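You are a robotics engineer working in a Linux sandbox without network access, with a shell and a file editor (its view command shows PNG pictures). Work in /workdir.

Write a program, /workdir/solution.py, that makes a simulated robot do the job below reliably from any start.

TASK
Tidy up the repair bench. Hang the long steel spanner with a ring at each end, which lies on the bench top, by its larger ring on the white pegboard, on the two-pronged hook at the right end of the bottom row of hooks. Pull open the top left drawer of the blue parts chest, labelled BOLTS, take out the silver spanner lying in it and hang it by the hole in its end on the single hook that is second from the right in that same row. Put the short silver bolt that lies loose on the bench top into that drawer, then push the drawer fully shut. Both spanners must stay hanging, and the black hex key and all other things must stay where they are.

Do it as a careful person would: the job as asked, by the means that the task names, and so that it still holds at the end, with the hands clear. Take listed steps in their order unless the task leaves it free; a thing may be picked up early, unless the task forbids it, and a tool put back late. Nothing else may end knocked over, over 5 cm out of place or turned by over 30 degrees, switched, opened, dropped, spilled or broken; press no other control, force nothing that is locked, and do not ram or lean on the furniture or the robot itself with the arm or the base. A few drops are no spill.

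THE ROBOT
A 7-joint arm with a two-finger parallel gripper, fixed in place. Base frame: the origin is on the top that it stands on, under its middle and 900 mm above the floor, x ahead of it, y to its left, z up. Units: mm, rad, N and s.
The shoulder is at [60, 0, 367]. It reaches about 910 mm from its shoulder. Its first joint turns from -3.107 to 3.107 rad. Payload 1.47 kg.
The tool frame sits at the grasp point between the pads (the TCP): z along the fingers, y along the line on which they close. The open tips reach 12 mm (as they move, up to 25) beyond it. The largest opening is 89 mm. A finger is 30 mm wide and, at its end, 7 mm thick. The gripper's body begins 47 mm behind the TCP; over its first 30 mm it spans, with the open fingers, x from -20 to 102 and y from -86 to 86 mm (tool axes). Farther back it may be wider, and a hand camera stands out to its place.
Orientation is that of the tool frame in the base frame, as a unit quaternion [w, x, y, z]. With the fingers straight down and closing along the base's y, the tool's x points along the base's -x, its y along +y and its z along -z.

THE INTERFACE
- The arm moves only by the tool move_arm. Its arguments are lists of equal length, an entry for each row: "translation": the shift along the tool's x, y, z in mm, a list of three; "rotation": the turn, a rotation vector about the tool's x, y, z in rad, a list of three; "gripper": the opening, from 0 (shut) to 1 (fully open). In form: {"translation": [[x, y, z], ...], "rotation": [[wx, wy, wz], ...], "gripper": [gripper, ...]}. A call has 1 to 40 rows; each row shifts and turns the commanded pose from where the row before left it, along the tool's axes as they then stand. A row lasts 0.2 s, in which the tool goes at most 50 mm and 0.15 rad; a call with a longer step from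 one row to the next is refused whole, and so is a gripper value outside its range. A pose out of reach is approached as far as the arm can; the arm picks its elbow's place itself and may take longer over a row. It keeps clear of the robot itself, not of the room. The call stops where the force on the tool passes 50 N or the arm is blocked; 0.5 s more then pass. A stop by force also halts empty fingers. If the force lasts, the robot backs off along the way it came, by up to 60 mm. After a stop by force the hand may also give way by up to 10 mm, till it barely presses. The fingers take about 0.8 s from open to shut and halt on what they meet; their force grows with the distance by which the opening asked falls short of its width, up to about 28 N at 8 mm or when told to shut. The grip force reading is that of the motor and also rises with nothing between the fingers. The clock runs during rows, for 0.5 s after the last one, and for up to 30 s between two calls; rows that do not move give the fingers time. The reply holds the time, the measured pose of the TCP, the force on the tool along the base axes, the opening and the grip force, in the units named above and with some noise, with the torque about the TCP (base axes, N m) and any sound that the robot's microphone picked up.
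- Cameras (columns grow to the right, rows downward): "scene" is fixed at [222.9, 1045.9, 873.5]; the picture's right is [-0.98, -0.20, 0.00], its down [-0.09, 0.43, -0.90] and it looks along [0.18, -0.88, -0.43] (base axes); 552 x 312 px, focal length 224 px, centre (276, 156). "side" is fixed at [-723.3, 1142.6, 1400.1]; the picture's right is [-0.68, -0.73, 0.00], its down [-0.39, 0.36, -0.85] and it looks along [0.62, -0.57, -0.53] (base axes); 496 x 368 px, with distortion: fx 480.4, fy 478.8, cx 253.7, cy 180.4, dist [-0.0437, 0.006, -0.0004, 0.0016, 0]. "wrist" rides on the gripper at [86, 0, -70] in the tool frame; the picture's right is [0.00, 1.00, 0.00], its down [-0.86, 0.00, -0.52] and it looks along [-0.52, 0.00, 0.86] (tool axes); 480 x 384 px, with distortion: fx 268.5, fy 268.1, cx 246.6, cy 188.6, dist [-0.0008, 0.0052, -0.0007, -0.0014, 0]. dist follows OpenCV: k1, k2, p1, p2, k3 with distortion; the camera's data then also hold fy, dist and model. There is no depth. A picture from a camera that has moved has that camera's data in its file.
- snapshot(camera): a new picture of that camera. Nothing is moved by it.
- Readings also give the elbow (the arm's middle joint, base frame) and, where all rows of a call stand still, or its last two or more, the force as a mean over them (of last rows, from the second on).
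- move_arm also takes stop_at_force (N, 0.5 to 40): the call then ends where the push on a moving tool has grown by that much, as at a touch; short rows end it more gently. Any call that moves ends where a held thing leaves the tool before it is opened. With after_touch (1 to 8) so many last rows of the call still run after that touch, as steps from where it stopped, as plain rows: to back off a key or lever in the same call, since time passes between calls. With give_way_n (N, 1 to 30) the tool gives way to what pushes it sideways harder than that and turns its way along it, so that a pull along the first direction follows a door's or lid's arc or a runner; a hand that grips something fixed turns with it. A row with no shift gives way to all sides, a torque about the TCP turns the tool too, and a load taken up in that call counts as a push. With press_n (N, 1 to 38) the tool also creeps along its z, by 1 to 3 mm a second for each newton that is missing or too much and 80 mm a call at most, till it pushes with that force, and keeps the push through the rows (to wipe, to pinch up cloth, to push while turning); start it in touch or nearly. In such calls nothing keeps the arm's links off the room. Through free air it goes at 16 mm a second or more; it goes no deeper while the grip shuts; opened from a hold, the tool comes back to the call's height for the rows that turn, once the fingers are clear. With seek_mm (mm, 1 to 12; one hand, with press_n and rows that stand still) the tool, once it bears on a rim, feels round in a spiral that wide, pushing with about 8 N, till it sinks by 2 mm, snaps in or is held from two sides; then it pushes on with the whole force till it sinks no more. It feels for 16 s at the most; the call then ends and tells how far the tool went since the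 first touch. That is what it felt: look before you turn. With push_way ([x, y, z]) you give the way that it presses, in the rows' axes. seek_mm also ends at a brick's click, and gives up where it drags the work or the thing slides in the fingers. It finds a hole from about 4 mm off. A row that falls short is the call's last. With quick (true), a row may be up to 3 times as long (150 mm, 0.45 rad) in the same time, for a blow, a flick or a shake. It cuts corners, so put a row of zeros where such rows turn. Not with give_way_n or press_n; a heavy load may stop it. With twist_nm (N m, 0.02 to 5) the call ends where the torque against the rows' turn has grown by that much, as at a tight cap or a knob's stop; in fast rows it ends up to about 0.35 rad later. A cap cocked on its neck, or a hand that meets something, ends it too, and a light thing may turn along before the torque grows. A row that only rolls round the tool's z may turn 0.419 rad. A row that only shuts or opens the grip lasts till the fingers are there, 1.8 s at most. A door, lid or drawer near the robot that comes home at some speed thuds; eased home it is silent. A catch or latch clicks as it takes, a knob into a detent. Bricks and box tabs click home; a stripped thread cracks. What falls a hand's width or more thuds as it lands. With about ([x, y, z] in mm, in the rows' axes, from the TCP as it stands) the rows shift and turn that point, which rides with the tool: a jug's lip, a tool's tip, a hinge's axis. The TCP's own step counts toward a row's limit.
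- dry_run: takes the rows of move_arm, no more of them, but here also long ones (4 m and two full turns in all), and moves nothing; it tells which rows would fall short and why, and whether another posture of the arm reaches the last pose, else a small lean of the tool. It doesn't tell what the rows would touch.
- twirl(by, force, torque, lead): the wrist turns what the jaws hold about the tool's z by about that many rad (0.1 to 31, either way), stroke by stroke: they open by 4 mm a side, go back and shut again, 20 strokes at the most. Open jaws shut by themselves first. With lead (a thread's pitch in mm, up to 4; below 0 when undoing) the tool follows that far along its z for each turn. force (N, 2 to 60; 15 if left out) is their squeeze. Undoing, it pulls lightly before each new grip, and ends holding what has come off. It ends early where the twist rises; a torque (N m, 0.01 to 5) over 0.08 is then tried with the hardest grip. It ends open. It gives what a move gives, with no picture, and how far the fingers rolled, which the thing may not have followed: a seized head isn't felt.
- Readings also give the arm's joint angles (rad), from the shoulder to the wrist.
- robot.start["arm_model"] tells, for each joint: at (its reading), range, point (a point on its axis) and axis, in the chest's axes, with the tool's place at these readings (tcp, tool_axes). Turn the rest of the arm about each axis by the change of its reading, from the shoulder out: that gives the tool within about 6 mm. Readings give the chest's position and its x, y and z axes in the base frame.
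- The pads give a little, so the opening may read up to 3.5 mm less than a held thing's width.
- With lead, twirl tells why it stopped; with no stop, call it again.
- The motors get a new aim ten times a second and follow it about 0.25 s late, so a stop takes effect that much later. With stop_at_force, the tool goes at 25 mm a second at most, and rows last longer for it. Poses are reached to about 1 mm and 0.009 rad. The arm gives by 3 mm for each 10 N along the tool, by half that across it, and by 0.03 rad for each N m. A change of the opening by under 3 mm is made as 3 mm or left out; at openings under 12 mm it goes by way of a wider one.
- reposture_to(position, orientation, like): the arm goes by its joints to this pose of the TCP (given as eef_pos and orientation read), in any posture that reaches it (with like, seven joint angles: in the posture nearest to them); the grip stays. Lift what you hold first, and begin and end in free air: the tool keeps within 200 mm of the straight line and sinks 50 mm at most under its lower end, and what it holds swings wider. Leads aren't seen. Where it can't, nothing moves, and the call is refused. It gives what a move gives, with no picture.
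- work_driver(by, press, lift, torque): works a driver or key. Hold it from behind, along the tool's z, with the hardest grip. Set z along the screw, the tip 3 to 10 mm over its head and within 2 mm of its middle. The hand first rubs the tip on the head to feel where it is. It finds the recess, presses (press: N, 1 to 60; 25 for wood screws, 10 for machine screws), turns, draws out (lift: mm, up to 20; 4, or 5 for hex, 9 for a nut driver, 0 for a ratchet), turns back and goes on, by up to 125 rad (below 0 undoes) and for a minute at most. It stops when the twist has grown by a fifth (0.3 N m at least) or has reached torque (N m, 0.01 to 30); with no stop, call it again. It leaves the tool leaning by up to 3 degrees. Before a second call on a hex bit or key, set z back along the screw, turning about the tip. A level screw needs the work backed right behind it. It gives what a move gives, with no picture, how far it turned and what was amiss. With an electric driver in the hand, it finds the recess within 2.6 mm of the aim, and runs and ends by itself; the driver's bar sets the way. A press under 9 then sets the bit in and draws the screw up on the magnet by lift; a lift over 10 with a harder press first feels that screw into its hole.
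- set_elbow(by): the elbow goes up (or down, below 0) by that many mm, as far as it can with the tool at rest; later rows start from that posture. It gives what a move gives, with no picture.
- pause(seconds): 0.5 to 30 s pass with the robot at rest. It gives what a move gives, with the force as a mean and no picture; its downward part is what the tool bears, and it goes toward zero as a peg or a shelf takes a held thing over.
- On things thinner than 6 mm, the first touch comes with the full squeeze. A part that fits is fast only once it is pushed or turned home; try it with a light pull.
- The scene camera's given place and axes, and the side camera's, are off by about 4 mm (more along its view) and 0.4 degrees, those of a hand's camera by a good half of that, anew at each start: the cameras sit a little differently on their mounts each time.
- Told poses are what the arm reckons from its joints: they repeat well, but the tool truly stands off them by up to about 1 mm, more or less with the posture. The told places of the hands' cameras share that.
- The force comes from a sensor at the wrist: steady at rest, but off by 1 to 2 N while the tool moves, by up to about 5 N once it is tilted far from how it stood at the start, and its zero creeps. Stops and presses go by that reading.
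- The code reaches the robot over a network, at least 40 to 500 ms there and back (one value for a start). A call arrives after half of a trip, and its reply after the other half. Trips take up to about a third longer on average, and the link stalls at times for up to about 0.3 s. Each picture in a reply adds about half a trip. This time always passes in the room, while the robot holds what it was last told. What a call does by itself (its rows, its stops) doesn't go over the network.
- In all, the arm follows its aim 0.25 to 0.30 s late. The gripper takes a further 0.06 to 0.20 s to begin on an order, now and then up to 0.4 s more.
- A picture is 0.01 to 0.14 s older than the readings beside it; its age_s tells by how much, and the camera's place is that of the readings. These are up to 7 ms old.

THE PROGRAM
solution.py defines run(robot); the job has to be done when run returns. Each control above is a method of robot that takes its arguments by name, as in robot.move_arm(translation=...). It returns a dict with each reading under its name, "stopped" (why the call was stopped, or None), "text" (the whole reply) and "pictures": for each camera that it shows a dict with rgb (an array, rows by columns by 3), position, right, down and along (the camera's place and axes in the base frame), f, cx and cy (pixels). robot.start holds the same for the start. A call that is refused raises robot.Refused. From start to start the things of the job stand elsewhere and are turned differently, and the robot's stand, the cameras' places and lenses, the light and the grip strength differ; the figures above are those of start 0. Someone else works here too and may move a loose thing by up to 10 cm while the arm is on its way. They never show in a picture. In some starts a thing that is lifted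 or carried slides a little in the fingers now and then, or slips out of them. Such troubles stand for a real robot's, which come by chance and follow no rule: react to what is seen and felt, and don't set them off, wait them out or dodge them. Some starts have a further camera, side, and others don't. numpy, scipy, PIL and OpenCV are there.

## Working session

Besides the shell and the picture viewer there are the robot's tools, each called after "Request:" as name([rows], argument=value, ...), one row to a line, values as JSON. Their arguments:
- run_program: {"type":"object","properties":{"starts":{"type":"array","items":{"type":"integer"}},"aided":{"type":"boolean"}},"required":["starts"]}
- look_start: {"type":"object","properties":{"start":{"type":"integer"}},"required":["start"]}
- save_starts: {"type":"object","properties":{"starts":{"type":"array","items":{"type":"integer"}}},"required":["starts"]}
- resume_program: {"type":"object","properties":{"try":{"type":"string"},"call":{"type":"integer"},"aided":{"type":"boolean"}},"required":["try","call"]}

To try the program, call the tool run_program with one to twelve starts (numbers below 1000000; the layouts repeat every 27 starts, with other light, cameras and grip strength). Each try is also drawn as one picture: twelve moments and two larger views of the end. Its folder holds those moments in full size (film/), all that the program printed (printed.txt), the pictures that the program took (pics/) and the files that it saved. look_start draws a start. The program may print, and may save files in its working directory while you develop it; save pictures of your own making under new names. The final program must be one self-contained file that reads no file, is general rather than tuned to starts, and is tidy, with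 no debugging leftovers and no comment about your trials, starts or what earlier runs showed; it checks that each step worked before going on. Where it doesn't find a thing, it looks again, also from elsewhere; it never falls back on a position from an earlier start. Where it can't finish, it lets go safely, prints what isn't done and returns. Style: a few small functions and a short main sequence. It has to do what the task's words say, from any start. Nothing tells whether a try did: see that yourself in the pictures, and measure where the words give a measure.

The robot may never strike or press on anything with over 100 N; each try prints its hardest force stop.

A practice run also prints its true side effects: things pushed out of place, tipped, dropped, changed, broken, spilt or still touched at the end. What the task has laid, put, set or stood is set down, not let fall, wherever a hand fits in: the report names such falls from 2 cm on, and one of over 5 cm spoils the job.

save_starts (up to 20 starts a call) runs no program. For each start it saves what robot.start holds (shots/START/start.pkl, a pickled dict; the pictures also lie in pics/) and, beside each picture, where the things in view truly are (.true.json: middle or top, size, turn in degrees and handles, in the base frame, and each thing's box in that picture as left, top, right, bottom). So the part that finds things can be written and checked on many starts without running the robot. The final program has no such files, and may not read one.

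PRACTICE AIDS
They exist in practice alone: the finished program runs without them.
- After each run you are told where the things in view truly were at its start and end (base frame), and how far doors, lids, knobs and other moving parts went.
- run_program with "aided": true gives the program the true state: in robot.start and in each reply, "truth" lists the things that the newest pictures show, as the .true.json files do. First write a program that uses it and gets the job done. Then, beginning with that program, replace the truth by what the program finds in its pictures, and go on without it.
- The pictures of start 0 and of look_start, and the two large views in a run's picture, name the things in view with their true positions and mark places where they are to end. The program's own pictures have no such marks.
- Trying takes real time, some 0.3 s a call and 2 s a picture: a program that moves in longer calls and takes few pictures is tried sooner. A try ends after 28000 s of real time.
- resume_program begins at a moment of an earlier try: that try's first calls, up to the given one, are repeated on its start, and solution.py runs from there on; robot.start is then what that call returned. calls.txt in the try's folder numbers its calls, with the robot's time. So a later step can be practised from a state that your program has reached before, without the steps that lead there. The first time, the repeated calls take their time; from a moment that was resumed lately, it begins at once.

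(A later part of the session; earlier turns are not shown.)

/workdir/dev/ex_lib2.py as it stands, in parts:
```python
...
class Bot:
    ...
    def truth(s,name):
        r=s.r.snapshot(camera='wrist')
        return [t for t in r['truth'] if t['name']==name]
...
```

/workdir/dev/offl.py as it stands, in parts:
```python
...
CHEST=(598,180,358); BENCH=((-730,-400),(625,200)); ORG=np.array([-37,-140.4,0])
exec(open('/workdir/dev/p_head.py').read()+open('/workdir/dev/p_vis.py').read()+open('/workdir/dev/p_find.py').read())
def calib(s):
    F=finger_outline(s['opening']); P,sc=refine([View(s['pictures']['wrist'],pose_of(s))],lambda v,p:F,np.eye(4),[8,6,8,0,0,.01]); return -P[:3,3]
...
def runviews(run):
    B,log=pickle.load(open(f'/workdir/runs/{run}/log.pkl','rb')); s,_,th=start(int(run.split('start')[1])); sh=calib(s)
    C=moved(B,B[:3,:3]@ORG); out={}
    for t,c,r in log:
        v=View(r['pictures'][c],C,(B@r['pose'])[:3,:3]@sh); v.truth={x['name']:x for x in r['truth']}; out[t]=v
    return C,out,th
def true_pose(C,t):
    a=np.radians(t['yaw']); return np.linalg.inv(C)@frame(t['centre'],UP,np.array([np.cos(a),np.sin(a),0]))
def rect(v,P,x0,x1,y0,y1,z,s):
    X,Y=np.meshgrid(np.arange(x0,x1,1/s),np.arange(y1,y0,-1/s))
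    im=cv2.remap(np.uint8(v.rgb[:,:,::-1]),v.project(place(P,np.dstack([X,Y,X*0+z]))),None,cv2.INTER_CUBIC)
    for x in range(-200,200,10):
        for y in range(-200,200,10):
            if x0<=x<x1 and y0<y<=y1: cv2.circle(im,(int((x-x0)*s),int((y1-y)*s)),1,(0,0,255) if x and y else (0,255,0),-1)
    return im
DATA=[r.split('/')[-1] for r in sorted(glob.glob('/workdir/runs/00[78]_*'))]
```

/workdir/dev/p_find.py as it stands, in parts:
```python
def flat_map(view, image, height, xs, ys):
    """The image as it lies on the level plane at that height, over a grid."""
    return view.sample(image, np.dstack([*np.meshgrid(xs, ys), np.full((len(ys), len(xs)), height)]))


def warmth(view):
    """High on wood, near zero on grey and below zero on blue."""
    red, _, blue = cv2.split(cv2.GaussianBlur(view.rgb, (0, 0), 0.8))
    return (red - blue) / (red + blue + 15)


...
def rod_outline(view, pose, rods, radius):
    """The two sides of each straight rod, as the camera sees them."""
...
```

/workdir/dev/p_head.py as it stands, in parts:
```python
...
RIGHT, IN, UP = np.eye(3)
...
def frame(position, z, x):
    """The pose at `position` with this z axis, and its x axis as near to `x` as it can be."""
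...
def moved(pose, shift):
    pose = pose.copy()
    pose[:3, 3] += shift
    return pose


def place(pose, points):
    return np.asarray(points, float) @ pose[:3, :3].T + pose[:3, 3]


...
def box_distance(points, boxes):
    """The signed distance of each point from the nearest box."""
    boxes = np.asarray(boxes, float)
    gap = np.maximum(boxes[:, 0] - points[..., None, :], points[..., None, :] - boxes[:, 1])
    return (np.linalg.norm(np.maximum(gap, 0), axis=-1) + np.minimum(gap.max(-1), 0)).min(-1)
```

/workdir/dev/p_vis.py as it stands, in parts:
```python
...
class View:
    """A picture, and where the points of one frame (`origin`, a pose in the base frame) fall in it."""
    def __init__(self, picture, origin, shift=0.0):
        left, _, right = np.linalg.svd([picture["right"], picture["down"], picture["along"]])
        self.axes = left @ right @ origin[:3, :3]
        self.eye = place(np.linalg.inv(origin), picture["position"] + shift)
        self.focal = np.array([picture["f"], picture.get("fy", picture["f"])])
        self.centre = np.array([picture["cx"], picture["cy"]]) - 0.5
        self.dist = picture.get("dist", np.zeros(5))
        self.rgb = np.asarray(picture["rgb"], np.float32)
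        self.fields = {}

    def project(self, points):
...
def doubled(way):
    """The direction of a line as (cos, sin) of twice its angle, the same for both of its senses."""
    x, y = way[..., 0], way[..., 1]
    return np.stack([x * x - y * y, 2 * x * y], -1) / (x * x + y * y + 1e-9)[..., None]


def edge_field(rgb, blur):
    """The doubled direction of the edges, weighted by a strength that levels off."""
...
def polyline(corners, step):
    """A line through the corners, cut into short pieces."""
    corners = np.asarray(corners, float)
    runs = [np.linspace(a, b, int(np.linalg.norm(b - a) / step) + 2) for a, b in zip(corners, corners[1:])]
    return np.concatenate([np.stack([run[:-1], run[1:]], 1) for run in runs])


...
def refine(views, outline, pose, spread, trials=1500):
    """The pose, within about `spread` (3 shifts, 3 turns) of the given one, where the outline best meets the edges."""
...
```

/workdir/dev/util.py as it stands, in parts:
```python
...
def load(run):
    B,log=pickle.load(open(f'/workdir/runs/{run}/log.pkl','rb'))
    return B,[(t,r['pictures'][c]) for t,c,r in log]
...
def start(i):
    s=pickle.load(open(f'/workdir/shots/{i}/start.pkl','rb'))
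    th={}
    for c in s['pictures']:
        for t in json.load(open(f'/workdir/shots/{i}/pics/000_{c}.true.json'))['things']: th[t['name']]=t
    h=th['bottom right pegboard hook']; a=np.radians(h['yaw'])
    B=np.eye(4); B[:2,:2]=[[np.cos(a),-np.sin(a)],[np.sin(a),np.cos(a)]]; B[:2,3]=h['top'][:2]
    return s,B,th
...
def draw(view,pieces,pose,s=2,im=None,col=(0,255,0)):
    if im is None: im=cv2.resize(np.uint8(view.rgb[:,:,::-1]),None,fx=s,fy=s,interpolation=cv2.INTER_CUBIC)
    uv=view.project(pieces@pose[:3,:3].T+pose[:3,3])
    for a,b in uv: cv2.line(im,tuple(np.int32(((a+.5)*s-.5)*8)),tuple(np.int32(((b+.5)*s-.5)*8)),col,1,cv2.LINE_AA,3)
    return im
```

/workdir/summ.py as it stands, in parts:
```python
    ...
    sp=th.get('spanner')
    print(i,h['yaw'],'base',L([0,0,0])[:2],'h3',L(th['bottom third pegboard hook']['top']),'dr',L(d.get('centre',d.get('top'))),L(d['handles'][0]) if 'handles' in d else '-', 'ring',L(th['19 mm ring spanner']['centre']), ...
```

View /workdir/v/a.png

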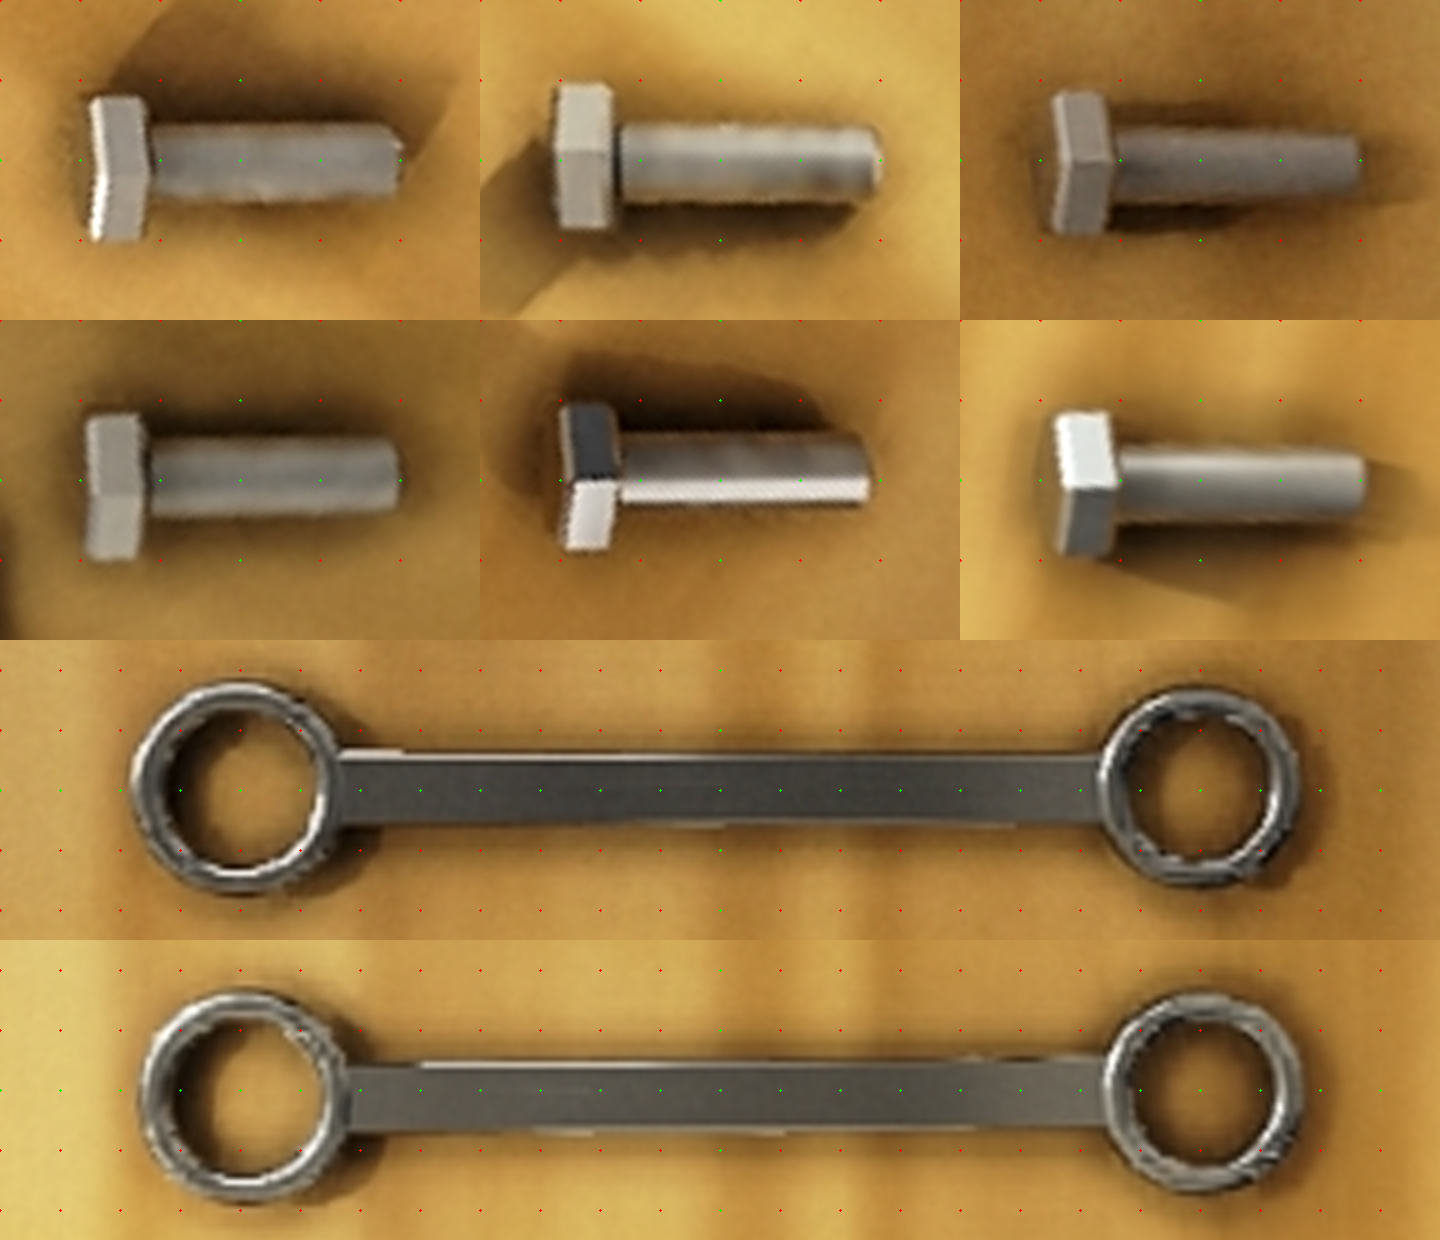

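```bash
cd /workdir && cat > dev/p_things.py <<'E'

# ---------------------------------------------------------------- loose things

def circle(x, radius, z, first=0, last=360):
    angles = np.radians(np.linspace(first, last, int(np.radians(last - first) * radius / 2) + 2))
    return np.c_[x + radius * np.cos(angles), radius * np.sin(angles), np.full(len(angles), z)]


def mirrored(*parts):
    """The closed loop that has these points on one side of the x axis."""
    side = np.concatenate(parts)
    return np.r_[side, side[::-1] * [1, -1, 1], side[:1]]


class Thing:
    """A long flat thing that lies along -x from the middle of its ring (or head), `rest` mm above what bears it."""

    def __init__(self, name, rest, width, grip, loops):
        self.name, self.rest, self.width, self.grip, self.loops = name, rest, width, grip, loops
        self.pieces = np.concatenate([polyline(loop, 2.5) for loop in loops])
        self.middle = RIGHT * (loops[0][:, 0].min() + loops[0][:, 0].max()) / 2
        self.reach = np.ptp(loops[0][:, 0]) / 2

    def outline(self, view, pose):
        return self.pieces

    def template(self, yaw, cell):
        """What the edges' directions and the share of bare metal are around the thing's middle."""
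        half, turn = int(self.reach / cell) + 6, Rotation.from_rotvec(yaw * UP).as_matrix()[:2] / cell
        image = np.zeros((2 * half + 1, 2 * half + 1, 3), np.float32)
        ends = (self.pieces - self.middle) @ turn.T + half
        column, row = np.int32(np.round(ends.mean(1))).T
        np.add.at(image[..., :2], (row, column), doubled(ends[:, 1] - ends[:, 0]) / len(ends))
        loops = [np.int32(16 * ((loop - self.middle) @ turn.T + half)) for loop in self.loops]
        inside = cv2.fillPoly(np.zeros(image.shape[:2], np.uint8), loops, 1, shift=4)
        around = cv2.dilate(inside, np.ones((7, 7), np.uint8)) - inside
        image[..., 2] = inside / inside.sum() - around / around.sum()
        return image


RING_SPANNER = Thing("ring spanner", 3, 12, 62, [
    mirrored(circle(0, 17.7, 0, 0, 160), [(-17, 5.9, 2), (-144, 5.9, 2)], circle(-160, 16.4, 0, 22, 180)),
    circle(0, 12, 0), circle(-160, 10.7, 0)])
SILVER_SPANNER = Thing("silver spanner", 5, 12, 58, [
    mirrored(circle(0, 10.6, 4, 0, 135), [(-10, 7.3, 2), (-20, 6.3, 2), (-40, 5.8, 2), (-70, 6.2, 2), (-100, 6.8, 2),
                                          (-120, 7.5, 2), (-133, 9, 2)], circle(-149, 14.8, 2, 42, 140)),
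    circle(0, 7, 4)])
BOLT = Thing("bolt", 9, 18, 16, [mirrored([(3.3, 8.7, 2), (-3.3, 8.7, 2), (-3.3, 4.9, 0), (-33.5, 4.9, 0)])])


def candidates(view, thing, surface, count):
    """The poses on a level surface (two opposite corners) that look most like the thing, with their scores."""
    cell, (low, high) = 2.0, np.array(surface, float)
    xs, ys = (np.arange(low[k] - 10, high[k] + 10, cell) for k in (0, 1))
    level = low[2] + thing.rest
    rgb = flat_map(view, view.rgb, level, xs, ys)
    seen = cv2.erode(flat_map(view, view.free, level, xs, ys), np.ones((5, 5), np.uint8))
    metal = flat_map(view, np.clip((0.34 - warmth(view)) * 7, 0, 1), level, xs, ys)
    image = np.dstack([edge_field(rgb, 0.8) * seen[..., None], np.where(seen > 0.9, metal, 0.5)])
    best, yaws = np.full(seen.shape, -1.0), np.zeros(seen.shape)
    for yaw in np.linspace(0, 2 * np.pi, int(1.5 * thing.reach), endpoint=False):
        template = thing.template(yaw, cell)
        score = sum(cv2.filter2D(image[..., k], -1, template[..., k], borderType=cv2.BORDER_CONSTANT) for k in range(3))
        yaws[score > best], best = yaw, np.maximum(best, score)
    rows, columns = np.nonzero(best == ndimage.maximum_filter(best, 15))
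    found = []
    for k in np.argsort(-best[rows, columns])[:count]:
        row, column = rows[k], columns[k]
        way = np.array([np.cos(yaws[row, column]), np.sin(yaws[row, column]), 0])
        found.append((frame((xs[column], ys[row], level) - thing.middle[0] * way, UP, way), best[row, column]))
    return found
E
python - <<'E'
s=open('/workdir/dev/p_vis.py').read()
s=s.replace("        self.fields = {}\n","        self.free = np.ones(self.rgb.shape[:2], np.float32)\n        self.fields = {}\n")
open('/workdir/dev/p_vis.py','w').write(s)
s=open('/workdir/dev/offl.py').read()
s=s.replace("open('/workdir/dev/p_find.py').read())","open('/workdir/dev/p_find.py').read()+open('/workdir/dev/p_things.py').read())")
open('/workdir/dev/offl.py','w').write(s)
E
cat > dev/t_things.py <<'E'
exec(open('/workdir/dev/offl.py').read())
TOP=((-730,-400,0),(625,200,0)); FLOOR=((11,-118,278),(197,37,278))
def err(P,thing,T,off):
    m=place(P,thing.middle); return np.round(np.r_[(m-T[:3,3])[:2],(np.degrees(np.arctan2(P[1,0],P[0,0])-np.arctan2(T[1,0],T[0,0]))-off+180)%360-180]).astype(int)
for run in DATA:
    C,V,th=runviews(run); print(run)
    for tag,thing,name,surf,off in (('survey',RING_SPANNER,'19 mm ring spanner',TOP,-90),('ring',RING_SPANNER,'19 mm ring spanner',TOP,-90),('survey',BOLT,'axle bolt',TOP,180),('bolt',BOLT,'axle bolt',TOP,180),('in',SILVER_SPANNER,'spanner',FLOOR,180)):
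        v=V[tag]; t=time.time(); T=true_pose(C,v.truth.get(name,th.get(name)))
        c=candidates(v,thing,surf,3)
        print('  ',tag,thing.name[:4],*[f'{err(P,thing,T,off)} {s:.2f}' for P,s in c[:1]],[round(float(s),2) for P,s in c[1:]],round(time.time()-t,1),end='')
    print()
E
python dev/t_things.py
```

```text
007_start2
   survey ring [ 0 -1  1] 1.36 [0.63, 0.62] 4.0   ring ring [ 0 -1  1] 1.49 [0.61, 0.61] 4.1   survey bolt [ 0  0 -1] 1.22 [1.08, 0.98] 0.8   bolt bolt [ 0  0 -1] 1.33 [1.03, 1.01] 0.8   in silv [ 1  2 -1] 0.93 [0.77, 0.72] 0.5
007_start4
   survey ring [0 1 1] 1.36 [0.54, 0.53] 4.2   ring ring [ 2 -1  1] 1.49 [0.59, 0.59] 4.1   survey bolt [ 0  1 -2] 1.16 [1.1, 1.0] 0.9   bolt bolt [ 2  1 -2] 1.23 [1.07, 1.06] 0.8   in silv [0 2 0] 0.90 [0.61, 0.59] 0.5
007_start5
   survey ring [ 0 -1  1] 1.27 [0.53, 0.53] 3.9   ring ring [ 2 -1  1] 1.44 [0.58, 0.56] 4.0   survey bolt [ 0 -2  5] 1.13 [1.02, 1.0] 0.9   bolt bolt [0 0 5] 1.15 [1.03, 0.94] 0.8   in silv [-2  1  0] 0.70 [0.63, 0.62] 0.5
007_start9
   survey ring [-1  0  1] 1.36 [0.62, 0.61] 3.4   ring ring [-1  0  1] 1.52 [0.61, 0.58] 3.7   survey bolt [0 1 0] 1.21 [1.09, 1.04] 0.8   bolt bolt [0 1 0] 1.41 [1.06, 1.05] 0.8   in silv [-2  1  0] 0.90 [0.59, 0.52] 0.5
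008_start12
   survey ring [ 0 -3  1] 1.25 [0.58, 0.58] 4.0   ring ring [ 2 -1  1] 1.46 [0.64, 0.58] 4.0   survey bolt [-3 -1  9] 1.10 [1.01, 0.99] 0.9   bolt bolt [-1  1 -4] 1.22 [1.11, 0.83] 0.9   in silv [3 4 0] 0.69 [0.56, 0.51] 0.5
008_start13
   survey ring [ 0 -1  1] 1.34 [0.7, 0.65] 4.0   ring ring [ 0 -1  1] 1.51 [0.64, 0.59] 4.4   survey bolt [-1  0 -1] 1.33 [1.04, 0.95] 0.9   bolt bolt [-1  0 -1] 1.25 [1.02, 0.84] 0.9   in silv [ 2  2 -1] 0.70 [0.65, 0.62] 0.5
008_start15
   survey ring [-1 -2  1] 1.26 [0.58, 0.55] 4.4   ring ring [-1  0  1] 1.48 [0.61, 0.58] 4.4   survey bolt [ 0 -3  0] 1.23 [1.05, 1.04] 0.9   bolt bolt [2 1 0] 1.33 [1.1, 1.03] 0.9   in silv [ 2  5 -2] 0.86 [0.6, 0.51] 0.5
008_start17
   survey ring [ 0 -3  1] 1.37 [0.62, 0.61] 3.9   ring ring [ 0 -1  1] 1.56 [0.65, 0.6] 3.9   survey bolt [ 1 -3  1] 1.42 [1.07, 0.98] 0.9   bolt bolt [ 1 -1  1] 1.39 [1.03, 1.02] 0.8   in silv [-3  2  0] 0.74 [0.63, 0.63] 0.5
008_start18
   survey ring [ 2 -1  1] 1.10 [0.51, 0.51] 3.5   ring ring [ 0 -1  1] 1.42 [0.57, 0.57] 3.9   survey bolt [ 0 -1 -3] 1.11 [0.93, 0.87] 0.9   bolt bolt [ 0 -1 -3] 1.21 [1.02, 0.99] 0.9   in silv [ 1 -1  0] 0.66 [0.63, 0.63] 0.5
008_start19
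   survey ring [ 2 -1  1] 1.25 [0.63, 0.61] 4.1   ring ring [2 1 1] 1.45 [0.52, 0.48] 4.1   survey bolt [0 1 3] 1.13 [0.96, 0.96] 0.8   bolt bolt [  0  -1 -10] 1.17 [1.01, 0.71] 0.8   in silv [-1  1  0] 0.67 [0.65, 0.63] 0.5
008_start21
   survey ring [ 0 -1  1] 1.34 [0.62, 0.61] 4.1   ring ring [2 1 1] 1.51 [0.6, 0.59] 4.1   survey bolt [-1 -1 -4] 1.26 [1.05, 1.04] 0.9   bolt bolt [ 1  1 -4] 1.29 [1.08, 1.0] 0.9   in silv [-3  4  0] 0.91 [0.6, 0.6] 0.5
008_start22
   survey ring [-1  0  1] 1.30 [0.61, 0.6] 3.6   ring ring [1 0 1] 1.48 [0.62, 0.61] 3.9   survey bolt [-1 -1  1] 1.16 [1.03, 0.94] 0.8   bolt bolt [ 1 -1  1] 1.24 [1.07, 1.04] 0.8   in silv [0 2 0] 0.66 [0.53, 0.53] 0.5
008_start23
   survey ring [2 1 1] 1.37 [0.55, 0.53] 4.1   ring ring [ 2 -1  1] 1.53 [0.63, 0.59] 4.2   survey bolt [1 0 6] 1.36 [1.01, 0.96] 0.9   bolt bolt [1 0 6] 1.41 [0.85, 0.84] 0.8   in silv [1 1 0] 0.76 [0.61, 0.59] 0.4
008_start24
   survey ring [ 0 -1  1] 1.27 [0.61, 0.6] 3.5   ring ring [ 0 -1  1] 1.50 [0.66, 0.57] 3.7   survey bolt [-1 -1  2] 1.33 [1.02, 1.01] 0.8   bolt bolt [ 1 -1  2] 1.32 [1.06, 1.04] 0.8   in silv [ 1 -1  0] 0.75 [0.63, 0.62] 0.5
008_start26
   survey ring [ 0 -1  1] 1.36 [0.61, 0.61] 3.6   ring ring [ 0 -1  1] 1.53 [0.59, 0.56] 3.5   survey bolt [ 0 -1 -6] 1.24 [1.03, 0.99] 0.8   bolt bolt [-2  1 -6] 1.33 [1.11, 0.96] 0.7   in silv [ 1  3 -2] 0.93 [0.64, 0.58] 0.4
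```

```bash
cd /workdir && python - <<'E'
s=open('/workdir/dev/p_things.py').read()
s=s.replace("radius / 2) + 2","radius / 1.3) + 2")
s=s.replace("""        yaws[score > best]""","""        margin = thing.reach * np.abs([np.cos(yaw), np.sin(yaw)]) - 4
        score[:, (xs < low[0] + margin[0]) | (xs > high[0] - margin[0])] = -1
        score[(ys < low[1] + margin[1]) | (ys > high[1] - margin[1])] = -1
        yaws[score > best]""")
open('/workdir/dev/p_things.py','w').write(s)
E
cat > dev/t_things2.py <<'E'
exec(open('/workdir/dev/offl.py').read())
TOP=((-730,-400,0),(625,200,0)); FLOOR=((11,-118,278),(197,37,278))
def err(P,thing,T,off):
    m=place(P,thing.middle); return np.round(np.r_[(m-T[:3,3])[:2],(np.degrees(np.arctan2(P[1,0],P[0,0])-np.arctan2(T[1,0],T[0,0]))-off+180)%360-180]).astype(int)
ims=[]
for run in DATA:
    C,V,th=runviews(run); print(run,end='')
    for tag,thing,name,surf,off in (('survey',BOLT,'axle bolt',TOP,180),('bolt',BOLT,'axle bolt',TOP,180),('in',SILVER_SPANNER,'spanner',FLOOR,180),('ring',RING_SPANNER,'19 mm ring spanner',((-100,-320,0),(50,-80,0)),-90)):
        v=V[tag]; t=time.time(); T=true_pose(C,v.truth.get(name,th.get(name)))
        c=candidates(v,thing,surf,4)
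        sp=[4,4,0,0,0,6/thing.reach]
        if thing is RING_SPANNER: c=[c[0],(c[0][0]@frame(2*thing.middle,UP,-RIGHT),0)]
        r=[refine([v],thing.outline,P,sp,400) for P,s in c]
        print(' |',tag,err(r[0][0],thing,T,off),*[f'{s:.2f}/{q[1]:.2f}' for (P,s),q in zip(c[:3],r)],end='')
        if tag=='survey' and len(ims)<6:
            im=None
            for P,s in c: im=draw(v,thing.pieces,P,1.2,im)
            ims.append(im)
    print()
cv2.imwrite('/workdir/v/a.png',np.vstack([np.hstack(ims[:3]),np.hstack(ims[3:])]))
E
python dev/t_things2.py
```

```text
007_start2 | survey [-1  0  1] 1.22/0.62 1.08/0.52 0.98/0.57 | bolt [0 0 1] 1.33/0.85 1.03/0.53 1.01/0.52 | in [0 1 0] 0.90/0.96 0.64/0.42 0.28/0.04 | ring [-1 -1  0] 1.48/0.72 0.00/0.71
007_start4 | survey [-1 10 -8] 1.16/0.55 1.10/0.71 1.00/0.43 | bolt [ 1  1 -1] 1.23/0.86 1.07/0.56 1.06/0.53 | in [1 1 0] 0.87/0.89 0.52/0.37 0.27/0.05 | ring [0 0 0] 1.49/0.73 0.00/0.70
007_start5 | survey [ 1  3 -1] 1.13/0.62 1.02/0.45 1.00/0.58 | bolt [1 0 1] 1.15/0.69 1.03/0.47 0.94/0.43 | in [-2  0  0] 0.67/0.76 0.55/0.35 0.55/0.35 | ring [0 0 0] 1.42/0.68 0.00/0.69
007_start9 | survey [ 0  0 -4] 1.21/0.60 1.09/0.64 1.04/0.45 | bolt [-1  0  2] 1.41/0.86 1.06/0.55 1.05/0.52 | in [-2  0 -1] 0.88/0.94 0.49/0.17 0.31/0.21 | ring [-1  0  0] 1.52/0.71 0.00/0.70
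008_start12 | survey [ 0  2 11] 1.10/0.56 1.01/0.66 0.99/0.57 | bolt [1 2 3] 1.22/0.77 1.11/0.62 0.83/0.50 | in [2 1 0] 0.68/0.82 0.46/0.19 0.27/0.20 | ring [ 0 -1  0] 1.45/0.68 0.00/0.70
008_start13 | survey [ 7 -1 -9] 1.33/0.48 1.04/0.44 0.95/0.55 | bolt [0 1 0] 1.25/0.75 1.02/0.42 0.84/0.61 | in [-1  1 -2] 0.67/0.69 0.57/0.35 0.24/0.25 | ring [ 0  0 -1] 1.50/0.71 0.00/0.68
008_start15 | survey [  1   6 -11] 1.23/0.47 1.05/0.49 1.04/0.69 | bolt [1 0 0] 1.33/0.92 1.10/0.45 1.03/0.51 | in [ 1  2 -1] 0.82/0.93 0.48/0.17 0.31/0.35 | ring [-1  0  0] 1.47/0.71 0.00/0.72
008_start17 | survey [ 0 -2 -1] 1.42/0.85 1.07/0.68 0.98/0.40 | bolt [-1  0  2] 1.39/1.03 1.03/0.48 1.02/0.54 | in [-2  1  0] 0.71/0.79 0.56/0.37 0.29/0.10 | ring [ 0 -1  0] 1.56/0.70 0.00/0.71
008_start18 | survey [ 0 -1  4] 1.11/0.67 0.93/0.57 0.87/0.43 | bolt [ 0  0 -3] 1.21/0.77 1.02/0.45 0.99/0.49 | in [1 0 0] 0.65/0.75 0.58/0.36 0.21/0.24 | ring [-1 -1  0] 1.40/0.67 0.00/0.69
008_start19 | survey [1 0 1] 1.13/0.58 0.96/0.41 0.96/0.65 | bolt [ 1 -1 -3] 1.17/0.70 1.01/0.39 0.71/0.40 | in [-1  0 -1] 0.64/0.75 0.58/0.36 0.58/0.37 | ring [ 2  1 -1] 1.45/0.68 0.00/0.69
008_start21 | survey [-1  0 -1] 1.26/0.71 1.05/0.45 1.04/0.65 | bolt [1 0 0] 1.29/0.82 1.08/0.48 1.00/0.49 | in [-2  2 -1] 0.89/0.98 0.53/0.38 0.23/0.04 | ring [1 0 0] 1.50/0.70 0.00/0.70
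008_start22 | survey [-5  4  6] 1.16/0.41 1.03/0.44 0.94/0.53 | bolt [2 0 0] 1.24/0.75 1.07/0.44 1.04/0.48 | in [ 2 -1  1] 0.63/0.73 0.50/0.29 0.34/0.16 | ring [ 0 -1  1] 1.48/0.71 0.00/0.72
008_start23 | survey [1 1 0] 1.36/0.78 1.01/0.39 0.96/0.49 | bolt [1 0 3] 1.41/0.92 0.85/0.43 0.84/0.55 | in [1 0 0] 0.74/0.76 0.55/0.35 0.27/0.04 | ring [ 2 -1  0] 1.52/0.71 0.00/0.69
008_start24 | survey [-1 -1  1] 1.33/0.65 1.02/0.65 1.01/0.46 | bolt [ 1 -1 -1] 1.32/0.69 1.06/0.52 1.04/0.52 | in [0 0 0] 0.72/0.76 0.58/0.39 0.28/0.09 | ring [-1 -1  1] 1.49/0.68 0.00/0.65
008_start26 | survey [ 0 -1  2] 1.24/0.68 1.03/0.46 0.99/0.56 | bolt [-1  1 -2] 1.33/0.81 1.11/0.52 0.96/0.44 | in [ 1  1 -1] 0.90/0.89 0.50/0.34 0.26/0.36 | ring [0 0 0] 1.53/0.71 0.00/0.71
```

View /workdir/v/a.png

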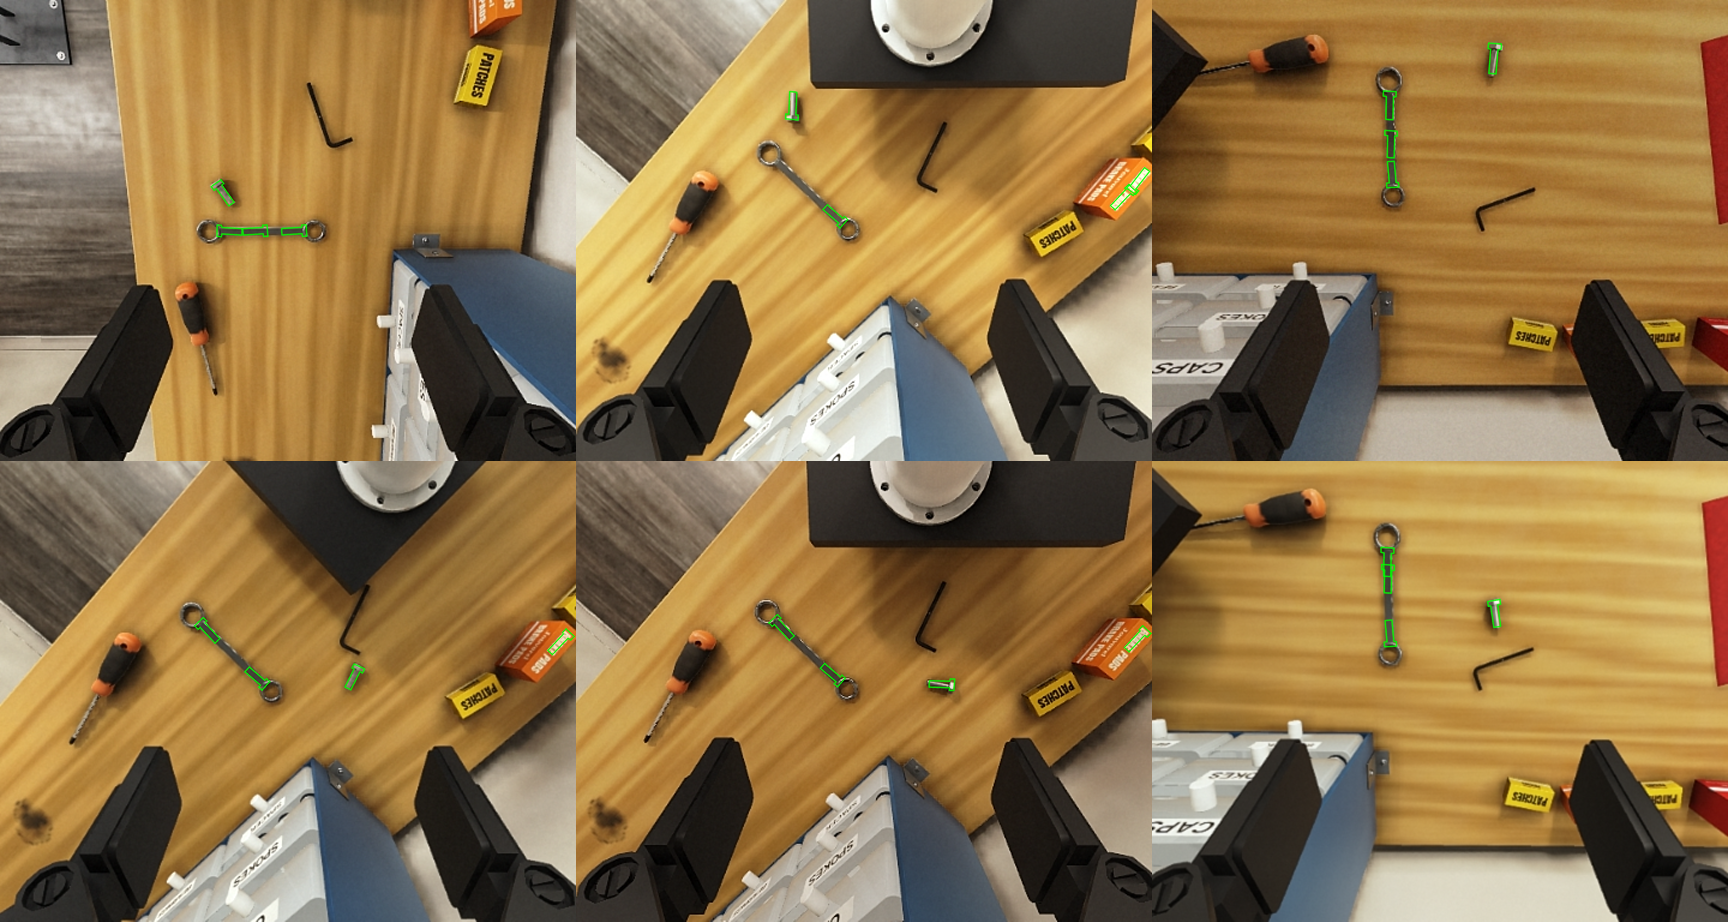

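```bash
cd /workdir && cat > dev/p_grasp.py <<'E'

# ---------------------------------------------------------------- grasps

def tip_depth(opening):
    """How far the finger tips reach beyond the TCP: they swing out as they close."""
    return np.sqrt(55 ** 2 - (opening / 2 - 9) ** 2) - 30


def hand_points(opening):
    """Points along the outer edges of the fingers, their links, the gripper's body and the camera."""
    y, tip, swing = opening / 2, tip_depth(opening), np.arcsin((opening / 2 - 9) / 55) + 0.463
    knuckle = 35 + 55.5 * np.sin(swing), 55.5 * np.cos(swing) - 91
    lines = [[(15, y, tip), (15, y + 7, tip), (15, y + 7, tip - 36), (15, y, tip - 60)],
             [(7, y + 14, tip - 10), (7, y + 16, tip - 41), (7, y + 34, tip - 59), (7, *knuckle), (7, 50, knuckle[1] - 24)]]
    lines += [np.multiply(line, (-1, 1, 1)) for line in lines]
    lines += [[(-20, 0, -47), (-20, 43, -47), (-14, 50, -50), (20, 50, -50), (27, 43, -47), (27, 0, -47)],
              [(-20, 45, -47), (-27, 45, -110)], [(27, 45, -47), (32, 45, -110)], [(-30, 20, -83), (-56, 20, -83), (-56, 20, -120)],
              [(40, 6, -120), (74, 14, -78), (97, 14, -63), (110, 14, -84)]]
    side = np.concatenate([polyline(line, 6)[:, 0] for line in lines] + [[line[-1] for line in lines]])
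    return np.r_[side, side * [1, -1, 1]]


def pinch(pose, along, twist, lean, opening, height):
    """The tool pose whose fingers stand on both sides of a lying thing, `along` its length and `height` over the ground.

    The hand is turned by `twist` from the thing's own direction and leans by `lean` about the line on which it closes.
    """
    tool = pose @ frame(-along * RIGHT, -UP, np.array([np.cos(twist), np.sin(twist), 0]))
    tool[:3, :3] = tool[:3, :3] @ Rotation.from_rotvec([0, lean, 0]).as_matrix()
    slope, side = np.tan(abs(lean)), np.sign(lean) or 1
    inward = (min(30, height / (slope + 1e-9)) - height * slope) / 2
    corner = np.array([-15 * side, 0, tip_depth(opening)])
    level, down = np.array([np.cos(lean), 0, np.sin(lean)]), np.array([-np.sin(lean), 0, np.cos(lean)])
    return moved(tool, -tool[:3, :3] @ (corner + side * inward * level - height * down))
E
cat > dev/t_grasp.py <<'E'
exec(open('/workdir/dev/offl.py').read()+open('/workdir/dev/p_grasp.py').read())
WALLS=[((0,-130,270),(208,-118,344)),((0,-130,270),(11,40,344)),((197,-130,270),(208,40,344)),((0,37,270),(208,60,344)),((-2,-1.5,353),(600,180,358)),((-2,-1.5,0),(6,180,358)),((200,-1.5,0),(600,180,358))]
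CASES=[(70.7,-158.4,206),(72,-177,124),(68,-206,0),(70,-157,6),(63,-186,194),(64,-211,184),(98,-179,244),(67,-199,-28),(69,-214,-3),(71,-178,-51),(71,-180,-119),(46,-177,58),(67,-240,0),(67,-140,0)]
th=SILVER_SPANNER; rng=np.random.default_rng(0)
def gap(poses,pts):
    P=np.asarray(poses,np.float32); return box_distance(pts.astype(np.float32)@P[:,:3,:3].transpose(0,2,1)+P[:,None,:3,3],np.float32(WALLS)).min(1)
for u,n,yaw in CASES:
    a=np.radians(yaw+180); way=np.array([np.cos(a),np.sin(a),0]); P=frame(np.array([u+37,n+140.4,283])+76.4*way,UP,way)
    out=[]; t=time.time()
    for w in (26,36,48,62,76,88):
      H=hand_points(w); C=[]
      for lean in np.radians([0,12,-12,24,-24,36,-36]):
        L=min(30,8/np.tan(abs(lean)+1e-6)+8*np.tan(abs(lean)))
        ds=[d for d in np.radians(np.arange(-70,71,4)) if w*np.cos(d)-L*abs(np.sin(d))>13+2*4.5]
        for d in ds[:3]+ds[-3:]+([0] if w==26 else []):
          for flip in (0,np.pi):
            for s in range(30,125,6): C.append((s,d,flip,lean))
      T=[pinch(P,s,d+f,l,w,4.5) for s,d,f,l in C]; g=gap(T,H)
      S=[P@frame(-s*RIGHT,UP,np.array([np.cos(d),np.sin(d),0]))@frame(s*RIGHT,UP,RIGHT) for s,d,f,l in C]; g2=gap(S,th.loops[0][::3])
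      out+=[(min(x,8)+min(y,0)-2*abs(c[1])-3*abs(c[3])-(2 if c[2] or not 38<c[0]<80 else 0),x,y,w,c[0],*np.degrees(c[1:])) for x,y,c in zip(g,g2,C)]
    out=np.array(sorted(out,reverse=True)); print((u,n,yaw),len(H),round(time.time()-t,1)); print(np.round(out[:2],1))
E
sed -i 's/    boxes = np.asarray(boxes, float)/    boxes = np.asarray(boxes)/' dev/p_head.py; python dev/t_grasp.py
```

```text
(70.7, -158.4, 206) 326 3.5
[[-1.9 -1.9 10.  26.  78.   0.   0.   0. ]
 [-1.9 -1.9 10.  26.  72.   0.   0.   0. ]]
(72, -177, 124) 326 2.9
[[ 7.9 11.5  0.7 26.  48.   2.   0.   0. ]
 [ 7.9 11.5  0.7 26.  48.   2.   0.   0. ]]
(68, -206, 0) 326 3.0
[[ -1.7  -0.8   7.5  26.   78.   -6.    0.  -12. ]
 [ -1.7  -0.8   7.5  26.   72.   -6.    0.  -12. ]]
(70, -157, 6) 326 2.8
[[-1.9 -1.9  5.5 26.  72.   0.   0.   0. ]
 [-1.9 -1.9  5.5 26.  66.   0.   0.   0. ]]
(63, -186, 194) 326 3.0
[[ 5.4  7.9  1.6 48.  78.  38.   0.  24. ]
 [ 4.2  9.1 -1.1 62.  78.  42.   0.  24. ]]
(64, -211, 184) 326 3.1
[[ -1.7  -0.6   4.9  36.   54.   14.    0.  -12. ]
 [ -1.7  -0.6   3.5  36.   48.   14.    0.  -12. ]]
(98, -179, 244) 326 3.0
[[  6.5  10.9   0.4  26.   78.   -6.    0.   24. ]
 [  5.8  13.4   1.3  26.   96.   -6.  180.    0. ]]
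(67, -199, -28) 326 3.2
[[  3.2   3.4   4.1  26.   78.   -6.    0.    0. ]
 [  3.1   6.3   0.   36.   96.  -14.  180.   12. ]]
(69, -214, -3) 326 3.3
[[ -1.7   2.7   3.6  76.   54.  -50.  180.   12. ]
 [ -1.9   0.7   4.1  48.   54.   38.    0.   24. ]]
(71, -178, -51) 326 3.4
[[  6.4   9.2  -0.1  26.   78.   -6.    0.   24. ]
 [  6.   11.6   4.7  26.  102.    0.  180.    0. ]]
(71, -180, -119) 326 3.4
[[ 6.7 12.4  0.7 26.  78.  -2.   0.  24. ]
 [ 6.7 12.4  0.7 26.  78.  -2.   0.  24. ]]
(46, -177, 58) 326 3.4
[[ 7.1  8.   4.  26.  42.  -6.   0.  12. ]
 [ 6.3  6.5  3.2 26.  54.  -6.   0.   0. ]]
(67, -240, 0) 326 3.4
[[ -3.1  -1.6   4.7  62.   72.  -42.    0.    0. ]
 [ -3.1  -1.6   3.7  62.   78.   42.    0.    0. ]]
(67, -140, 0) 326 3.4
[[ -5.2  -2.1   2.6  48.   42.  -34.    0.   36. ]
 [ -5.2  -2.7   0.2  48.   42.  -38.    0.   24. ]]
```

```bash
cd /workdir && python - <<'E'
s=open('/workdir/dev/p_grasp.py').read()
s=s[:s.index('def pinch')]+'''def pinch(point, yaw, lean, opening):
    """The tool pose that has the finger tips just over the ground on both sides of a point on it.

    The tool's x points to `yaw`, and the hand leans by `lean` toward its camera.
    """
    way, slope = np.array([np.cos(yaw), np.sin(yaw), 0]), np.tan(abs(lean))
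    tool = frame(point + UP, -UP * np.cos(lean) - way * np.sin(lean), way)
    corner = np.copysign(15, lean), 0, tip_depth(opening)
    ahead = np.copysign(min(30, 5 / (slope + 1e-9)) - 5 * slope, lean) / 2
    return moved(tool, way * ahead - tool[:3, :3] @ corner)


def gaps(poses, points, boxes):
    """For each pose, how far the points that ride with it keep from the boxes."""
    poses = np.float32(poses)
    return box_distance(np.float32(points) @ poses[:, :3, :3].transpose(0, 2, 1) + poses[:, None, :3, 3], np.float32(boxes)).min(1)


def yaw_of(pose):
    return np.arctan2(pose[1, 0], pose[0, 0])
'''
open('/workdir/dev/p_grasp.py','w').write(s)
E
cat > dev/t_grasp.py <<'E'
exec(open('/workdir/dev/offl.py').read()+open('/workdir/dev/p_grasp.py').read())
WALLS=[((0,-130,270),(208,-118,344)),((0,-130,270),(11,40,344)),((197,-130,270),(208,40,344)),((0,37,270),(208,60,344)),((-2,-1.5,353),(600,180,358)),((-2,-1.5,0),(6,180,358)),((200,-1.5,0),(600,180,358))]
CASES=[(70.7,-158.4,206),(72,-177,124),(68,-206,0),(70,-157,6),(63,-186,194),(64,-211,184),(98,-179,244),(67,-199,-28),(69,-214,-3),(71,-178,-51),(71,-180,-119),(46,-177,58),(67,-235,0),(67,-145,0),(67,-180,0)]
th=SILVER_SPANNER
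def path_gap(T,H):
    return max((gaps([moved(T,k*way) for k in range(0,110,9)],H,WALLS).min(),i) for i,way in enumerate((UP,-T[:3,2])))
for u,n,yaw in CASES:
    a=np.radians(yaw+180); way=np.array([np.cos(a),np.sin(a),0]); P=frame(np.array([u+37,n+140.4,278])+76.4*way,UP,way)
    t=time.time()
    H=hand_points(26); C=[(s,l) for s in range(38,81,3) for l in np.radians([0,6,-6,12,-12,18,-18,24,-24])]
    g=[path_gap(pinch(place(P,-s*RIGHT),a,l,26),H)[0] for s,l in C]; k=np.argmax(np.minimum(g,8)-[3*abs(c[1]) for c in C])
    print((u,n,yaw),'straight',round(float(g[k]),1),C[k][0],np.degrees(C[k][1]).round(),round(time.time()-t,1))
    if g[k]>5: continue
    out=[]
    for w in (40,52,64,76,88):
      H=hand_points(w); C=[]
      for lean in np.radians(range(-40,41,8)):
        L=min(30,8/np.tan(abs(lean)+1e-6)+8*np.tan(abs(lean)))
        d=max(d for d in np.radians(np.arange(0,75,1)) if w*np.cos(d)-L*abs(np.sin(d))>13+2*4.5)
        for y in (a+d,a-d,a+d+np.pi,a-d+np.pi):
            for s in range(40,116,5): C.append((s,y,lean))
      T=[pinch(place(P,-s*RIGHT),y,l,w) for s,y,l in C]; g=gaps(T,H,WALLS)
      for k in np.nonzero(g>2)[0]:
        s,y,l=C[k]
        out.append((*path_gap(T[k],H),g[k],w,s,np.degrees(y-a),np.degrees(y)%360,np.degrees(l)))
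    out=np.array(sorted(out,reverse=True)); print(len(out),round(time.time()-t,1)); print(np.round(out[:3],1))
E
python dev/t_grasp.py
```

```text
(70.7, -158.4, 206) straight -2.2 59 0.0 0.9
51 2.3
[[  8.1   1.    8.1  64.   70.   55.   81.  -32. ]
 [  7.7   1.    7.7  76.   85.   58.   84.  -24. ]
 [  7.3   1.    7.3  88.   80.   62.   88.  -24. ]]
(72, -177, 124) straight 8.2 41 0.0 0.8
(68, -206, 0) straight -0.9 38 6.0 0.8
34 2.1
[[  3.2   1.    3.2  88.   95.  123.  303.   -8. ]
 [  3.2   1.    3.2  88.   90.  123.  303.   -8. ]
 [  3.2   1.    3.2  88.   85.  123.  303.   -8. ]]
(70, -157, 6) straight -2.0 38 0.0 0.8
0 1.9
[]
(63, -186, 194) straight -2.0 38 0.0 0.8
182 2.9
[[ 13.    1.   13.   52.   70.   44.   58.  -24. ]
 [ 12.8   1.   12.8  52.   65.   44.   58.  -24. ]
 [ 12.4   1.   12.4  64.   70.   52.   66.  -24. ]]
(64, -211, 184) straight -0.9 38 6.0 0.8
69 2.3
[[  9.7   1.    9.7  88.   70.  237.  241.   -8. ]
 [  9.4   1.    9.4  88.   75.  237.  241.   -8. ]
 [  9.    1.    9.   88.   80.  237.  241.   -8. ]]
(98, -179, 244) straight 8.5 77 -18.0 0.8
(67, -199, -28) straight 1.4 77 -6.0 0.7
422 4.3
[[ 18.4   1.   18.4  64.   75.  134.  286.    0. ]
 [ 18.4   1.   18.4  64.   70.  -46.  106.   -8. ]
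 [ 18.3   1.   18.3  52.   60.  -38.  114.  -16. ]]
(69, -214, -3) straight -3.2 38 6.0 0.8
40 2.1
[[  6.3   1.    6.3  88.   65.  123.  300.   -8. ]
 [  6.1   1.    6.1  88.   70.  123.  300.   -8. ]
 [  5.8   1.    5.8  88.   75.  123.  300.   -8. ]]
(71, -178, -51) straight 7.9 80 -24.0 0.8
(71, -180, -119) straight 10.2 80 -18.0 0.8
(46, -177, 58) straight 7.4 68 6.0 0.8
(67, -235, 0) straight -5.6 38 0.0 0.8
0 1.8
[]
(67, -145, 0) straight -5.4 38 0.0 0.8
0 1.8
[]
(67, -180, 0) straight -2.0 38 0.0 0.7
79 2.3
[[  7.5   1.    7.5  76.  100.  238.   58.  -24. ]
 [  7.5   1.    7.5  76.   95.  238.   58.  -24. ]
 [  7.5   1.    7.5  76.   90.  238.   58.  -24. ]]
```

```bash
cd /workdir && python - <<'E'
exec(open('/workdir/dev/offl.py').read())
B,log=pickle.load(open('/workdir/runs/004_start1/log.pkl','rb'))
s,_,_=start(1); sh=calib(s); C=moved(B,B[:3,:3]@ORG)
V=[View(r['pictures']['wrist'],C,(B@r['pose'])[:3,:3]@sh) for t,c,r in log[:11]]
F=frame((0,0,0),-IN,RIGHT)  # x=u, y=z, z=-n
ims=[rect(V[k],F,-10,230,200,370,-1,3) for k in (0,1)]
F2=moved(F,-117*IN)
ims+=[rect(V[7],F2,-10,230,200,370,-1,3), rect(V[2],F,-10,230,200,370,28,3)]
cv2.imwrite('/workdir/v/a.png',np.vstack([np.hstack(ims[:2]),np.hstack(ims[2:])]))
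# fit label rectangle and knob separately
def label(w,h): return polyline([(-w,0,-h),(w,0,-h),(w,0,h),(-w,0,h),(-w,0,-h)],3)
for z0 in (327,237):
  best=[]
  for w in (42,43,44,45,46):
    for h in (10,10.5,11,11.5,12):
        L=label(w,h); P,sc=refine(V[:3],lambda v,p:L,moved(np.eye(4),(104,0,z0)),[4,8,8,0,0,0],300); best.append((round(float(sc),2),w,h,P[:3,3]))
  print(sorted(best,key=lambda b:-b[0])[:2])
for z0 in (298,208):
 for r in (8,8.5,9,9.5):
    a=np.radians(np.arange(0,361,15)); K=polyline(np.c_[r*np.cos(a),0*a,r*np.sin(a)],9)
    P,sc=refine(V[:3],lambda v,p:np.r_[K,rod_outline(v,p,[(np.zeros(3),18*IN,3)],r)],moved(np.eye(4),(104,-27,z0)),[4,8,8,0,0,0],300); print(r,round(sc,2),P[:3,3])
E
```

```text
[(0.57, 44, 12, array([103.38,  -5.45, 334.01])), (0.56, 42, 12, array([101.06,  -5.61, 334.01]))]
[(0.78, 45, 11, array([103.83,  -2.88, 238.06])), (0.77, 44, 11, array([103.58,  -5.58, 239.96]))]
8 0.68 [103.38 -28.01 299.56]
8.5 0.73 [103.57 -25.4  298.55]
9 0.67 [103.77 -24.16 297.91]
9.5 0.54 [103.92 -21.6  296.6 ]
8 0.69 [103.07 -27.42 210.56]
8.5 0.78 [103.53 -25.69 209.01]
9 0.81 [103.6  -24.42 207.69]
9.5 0.73 [103.8  -22.7  206.04]
```

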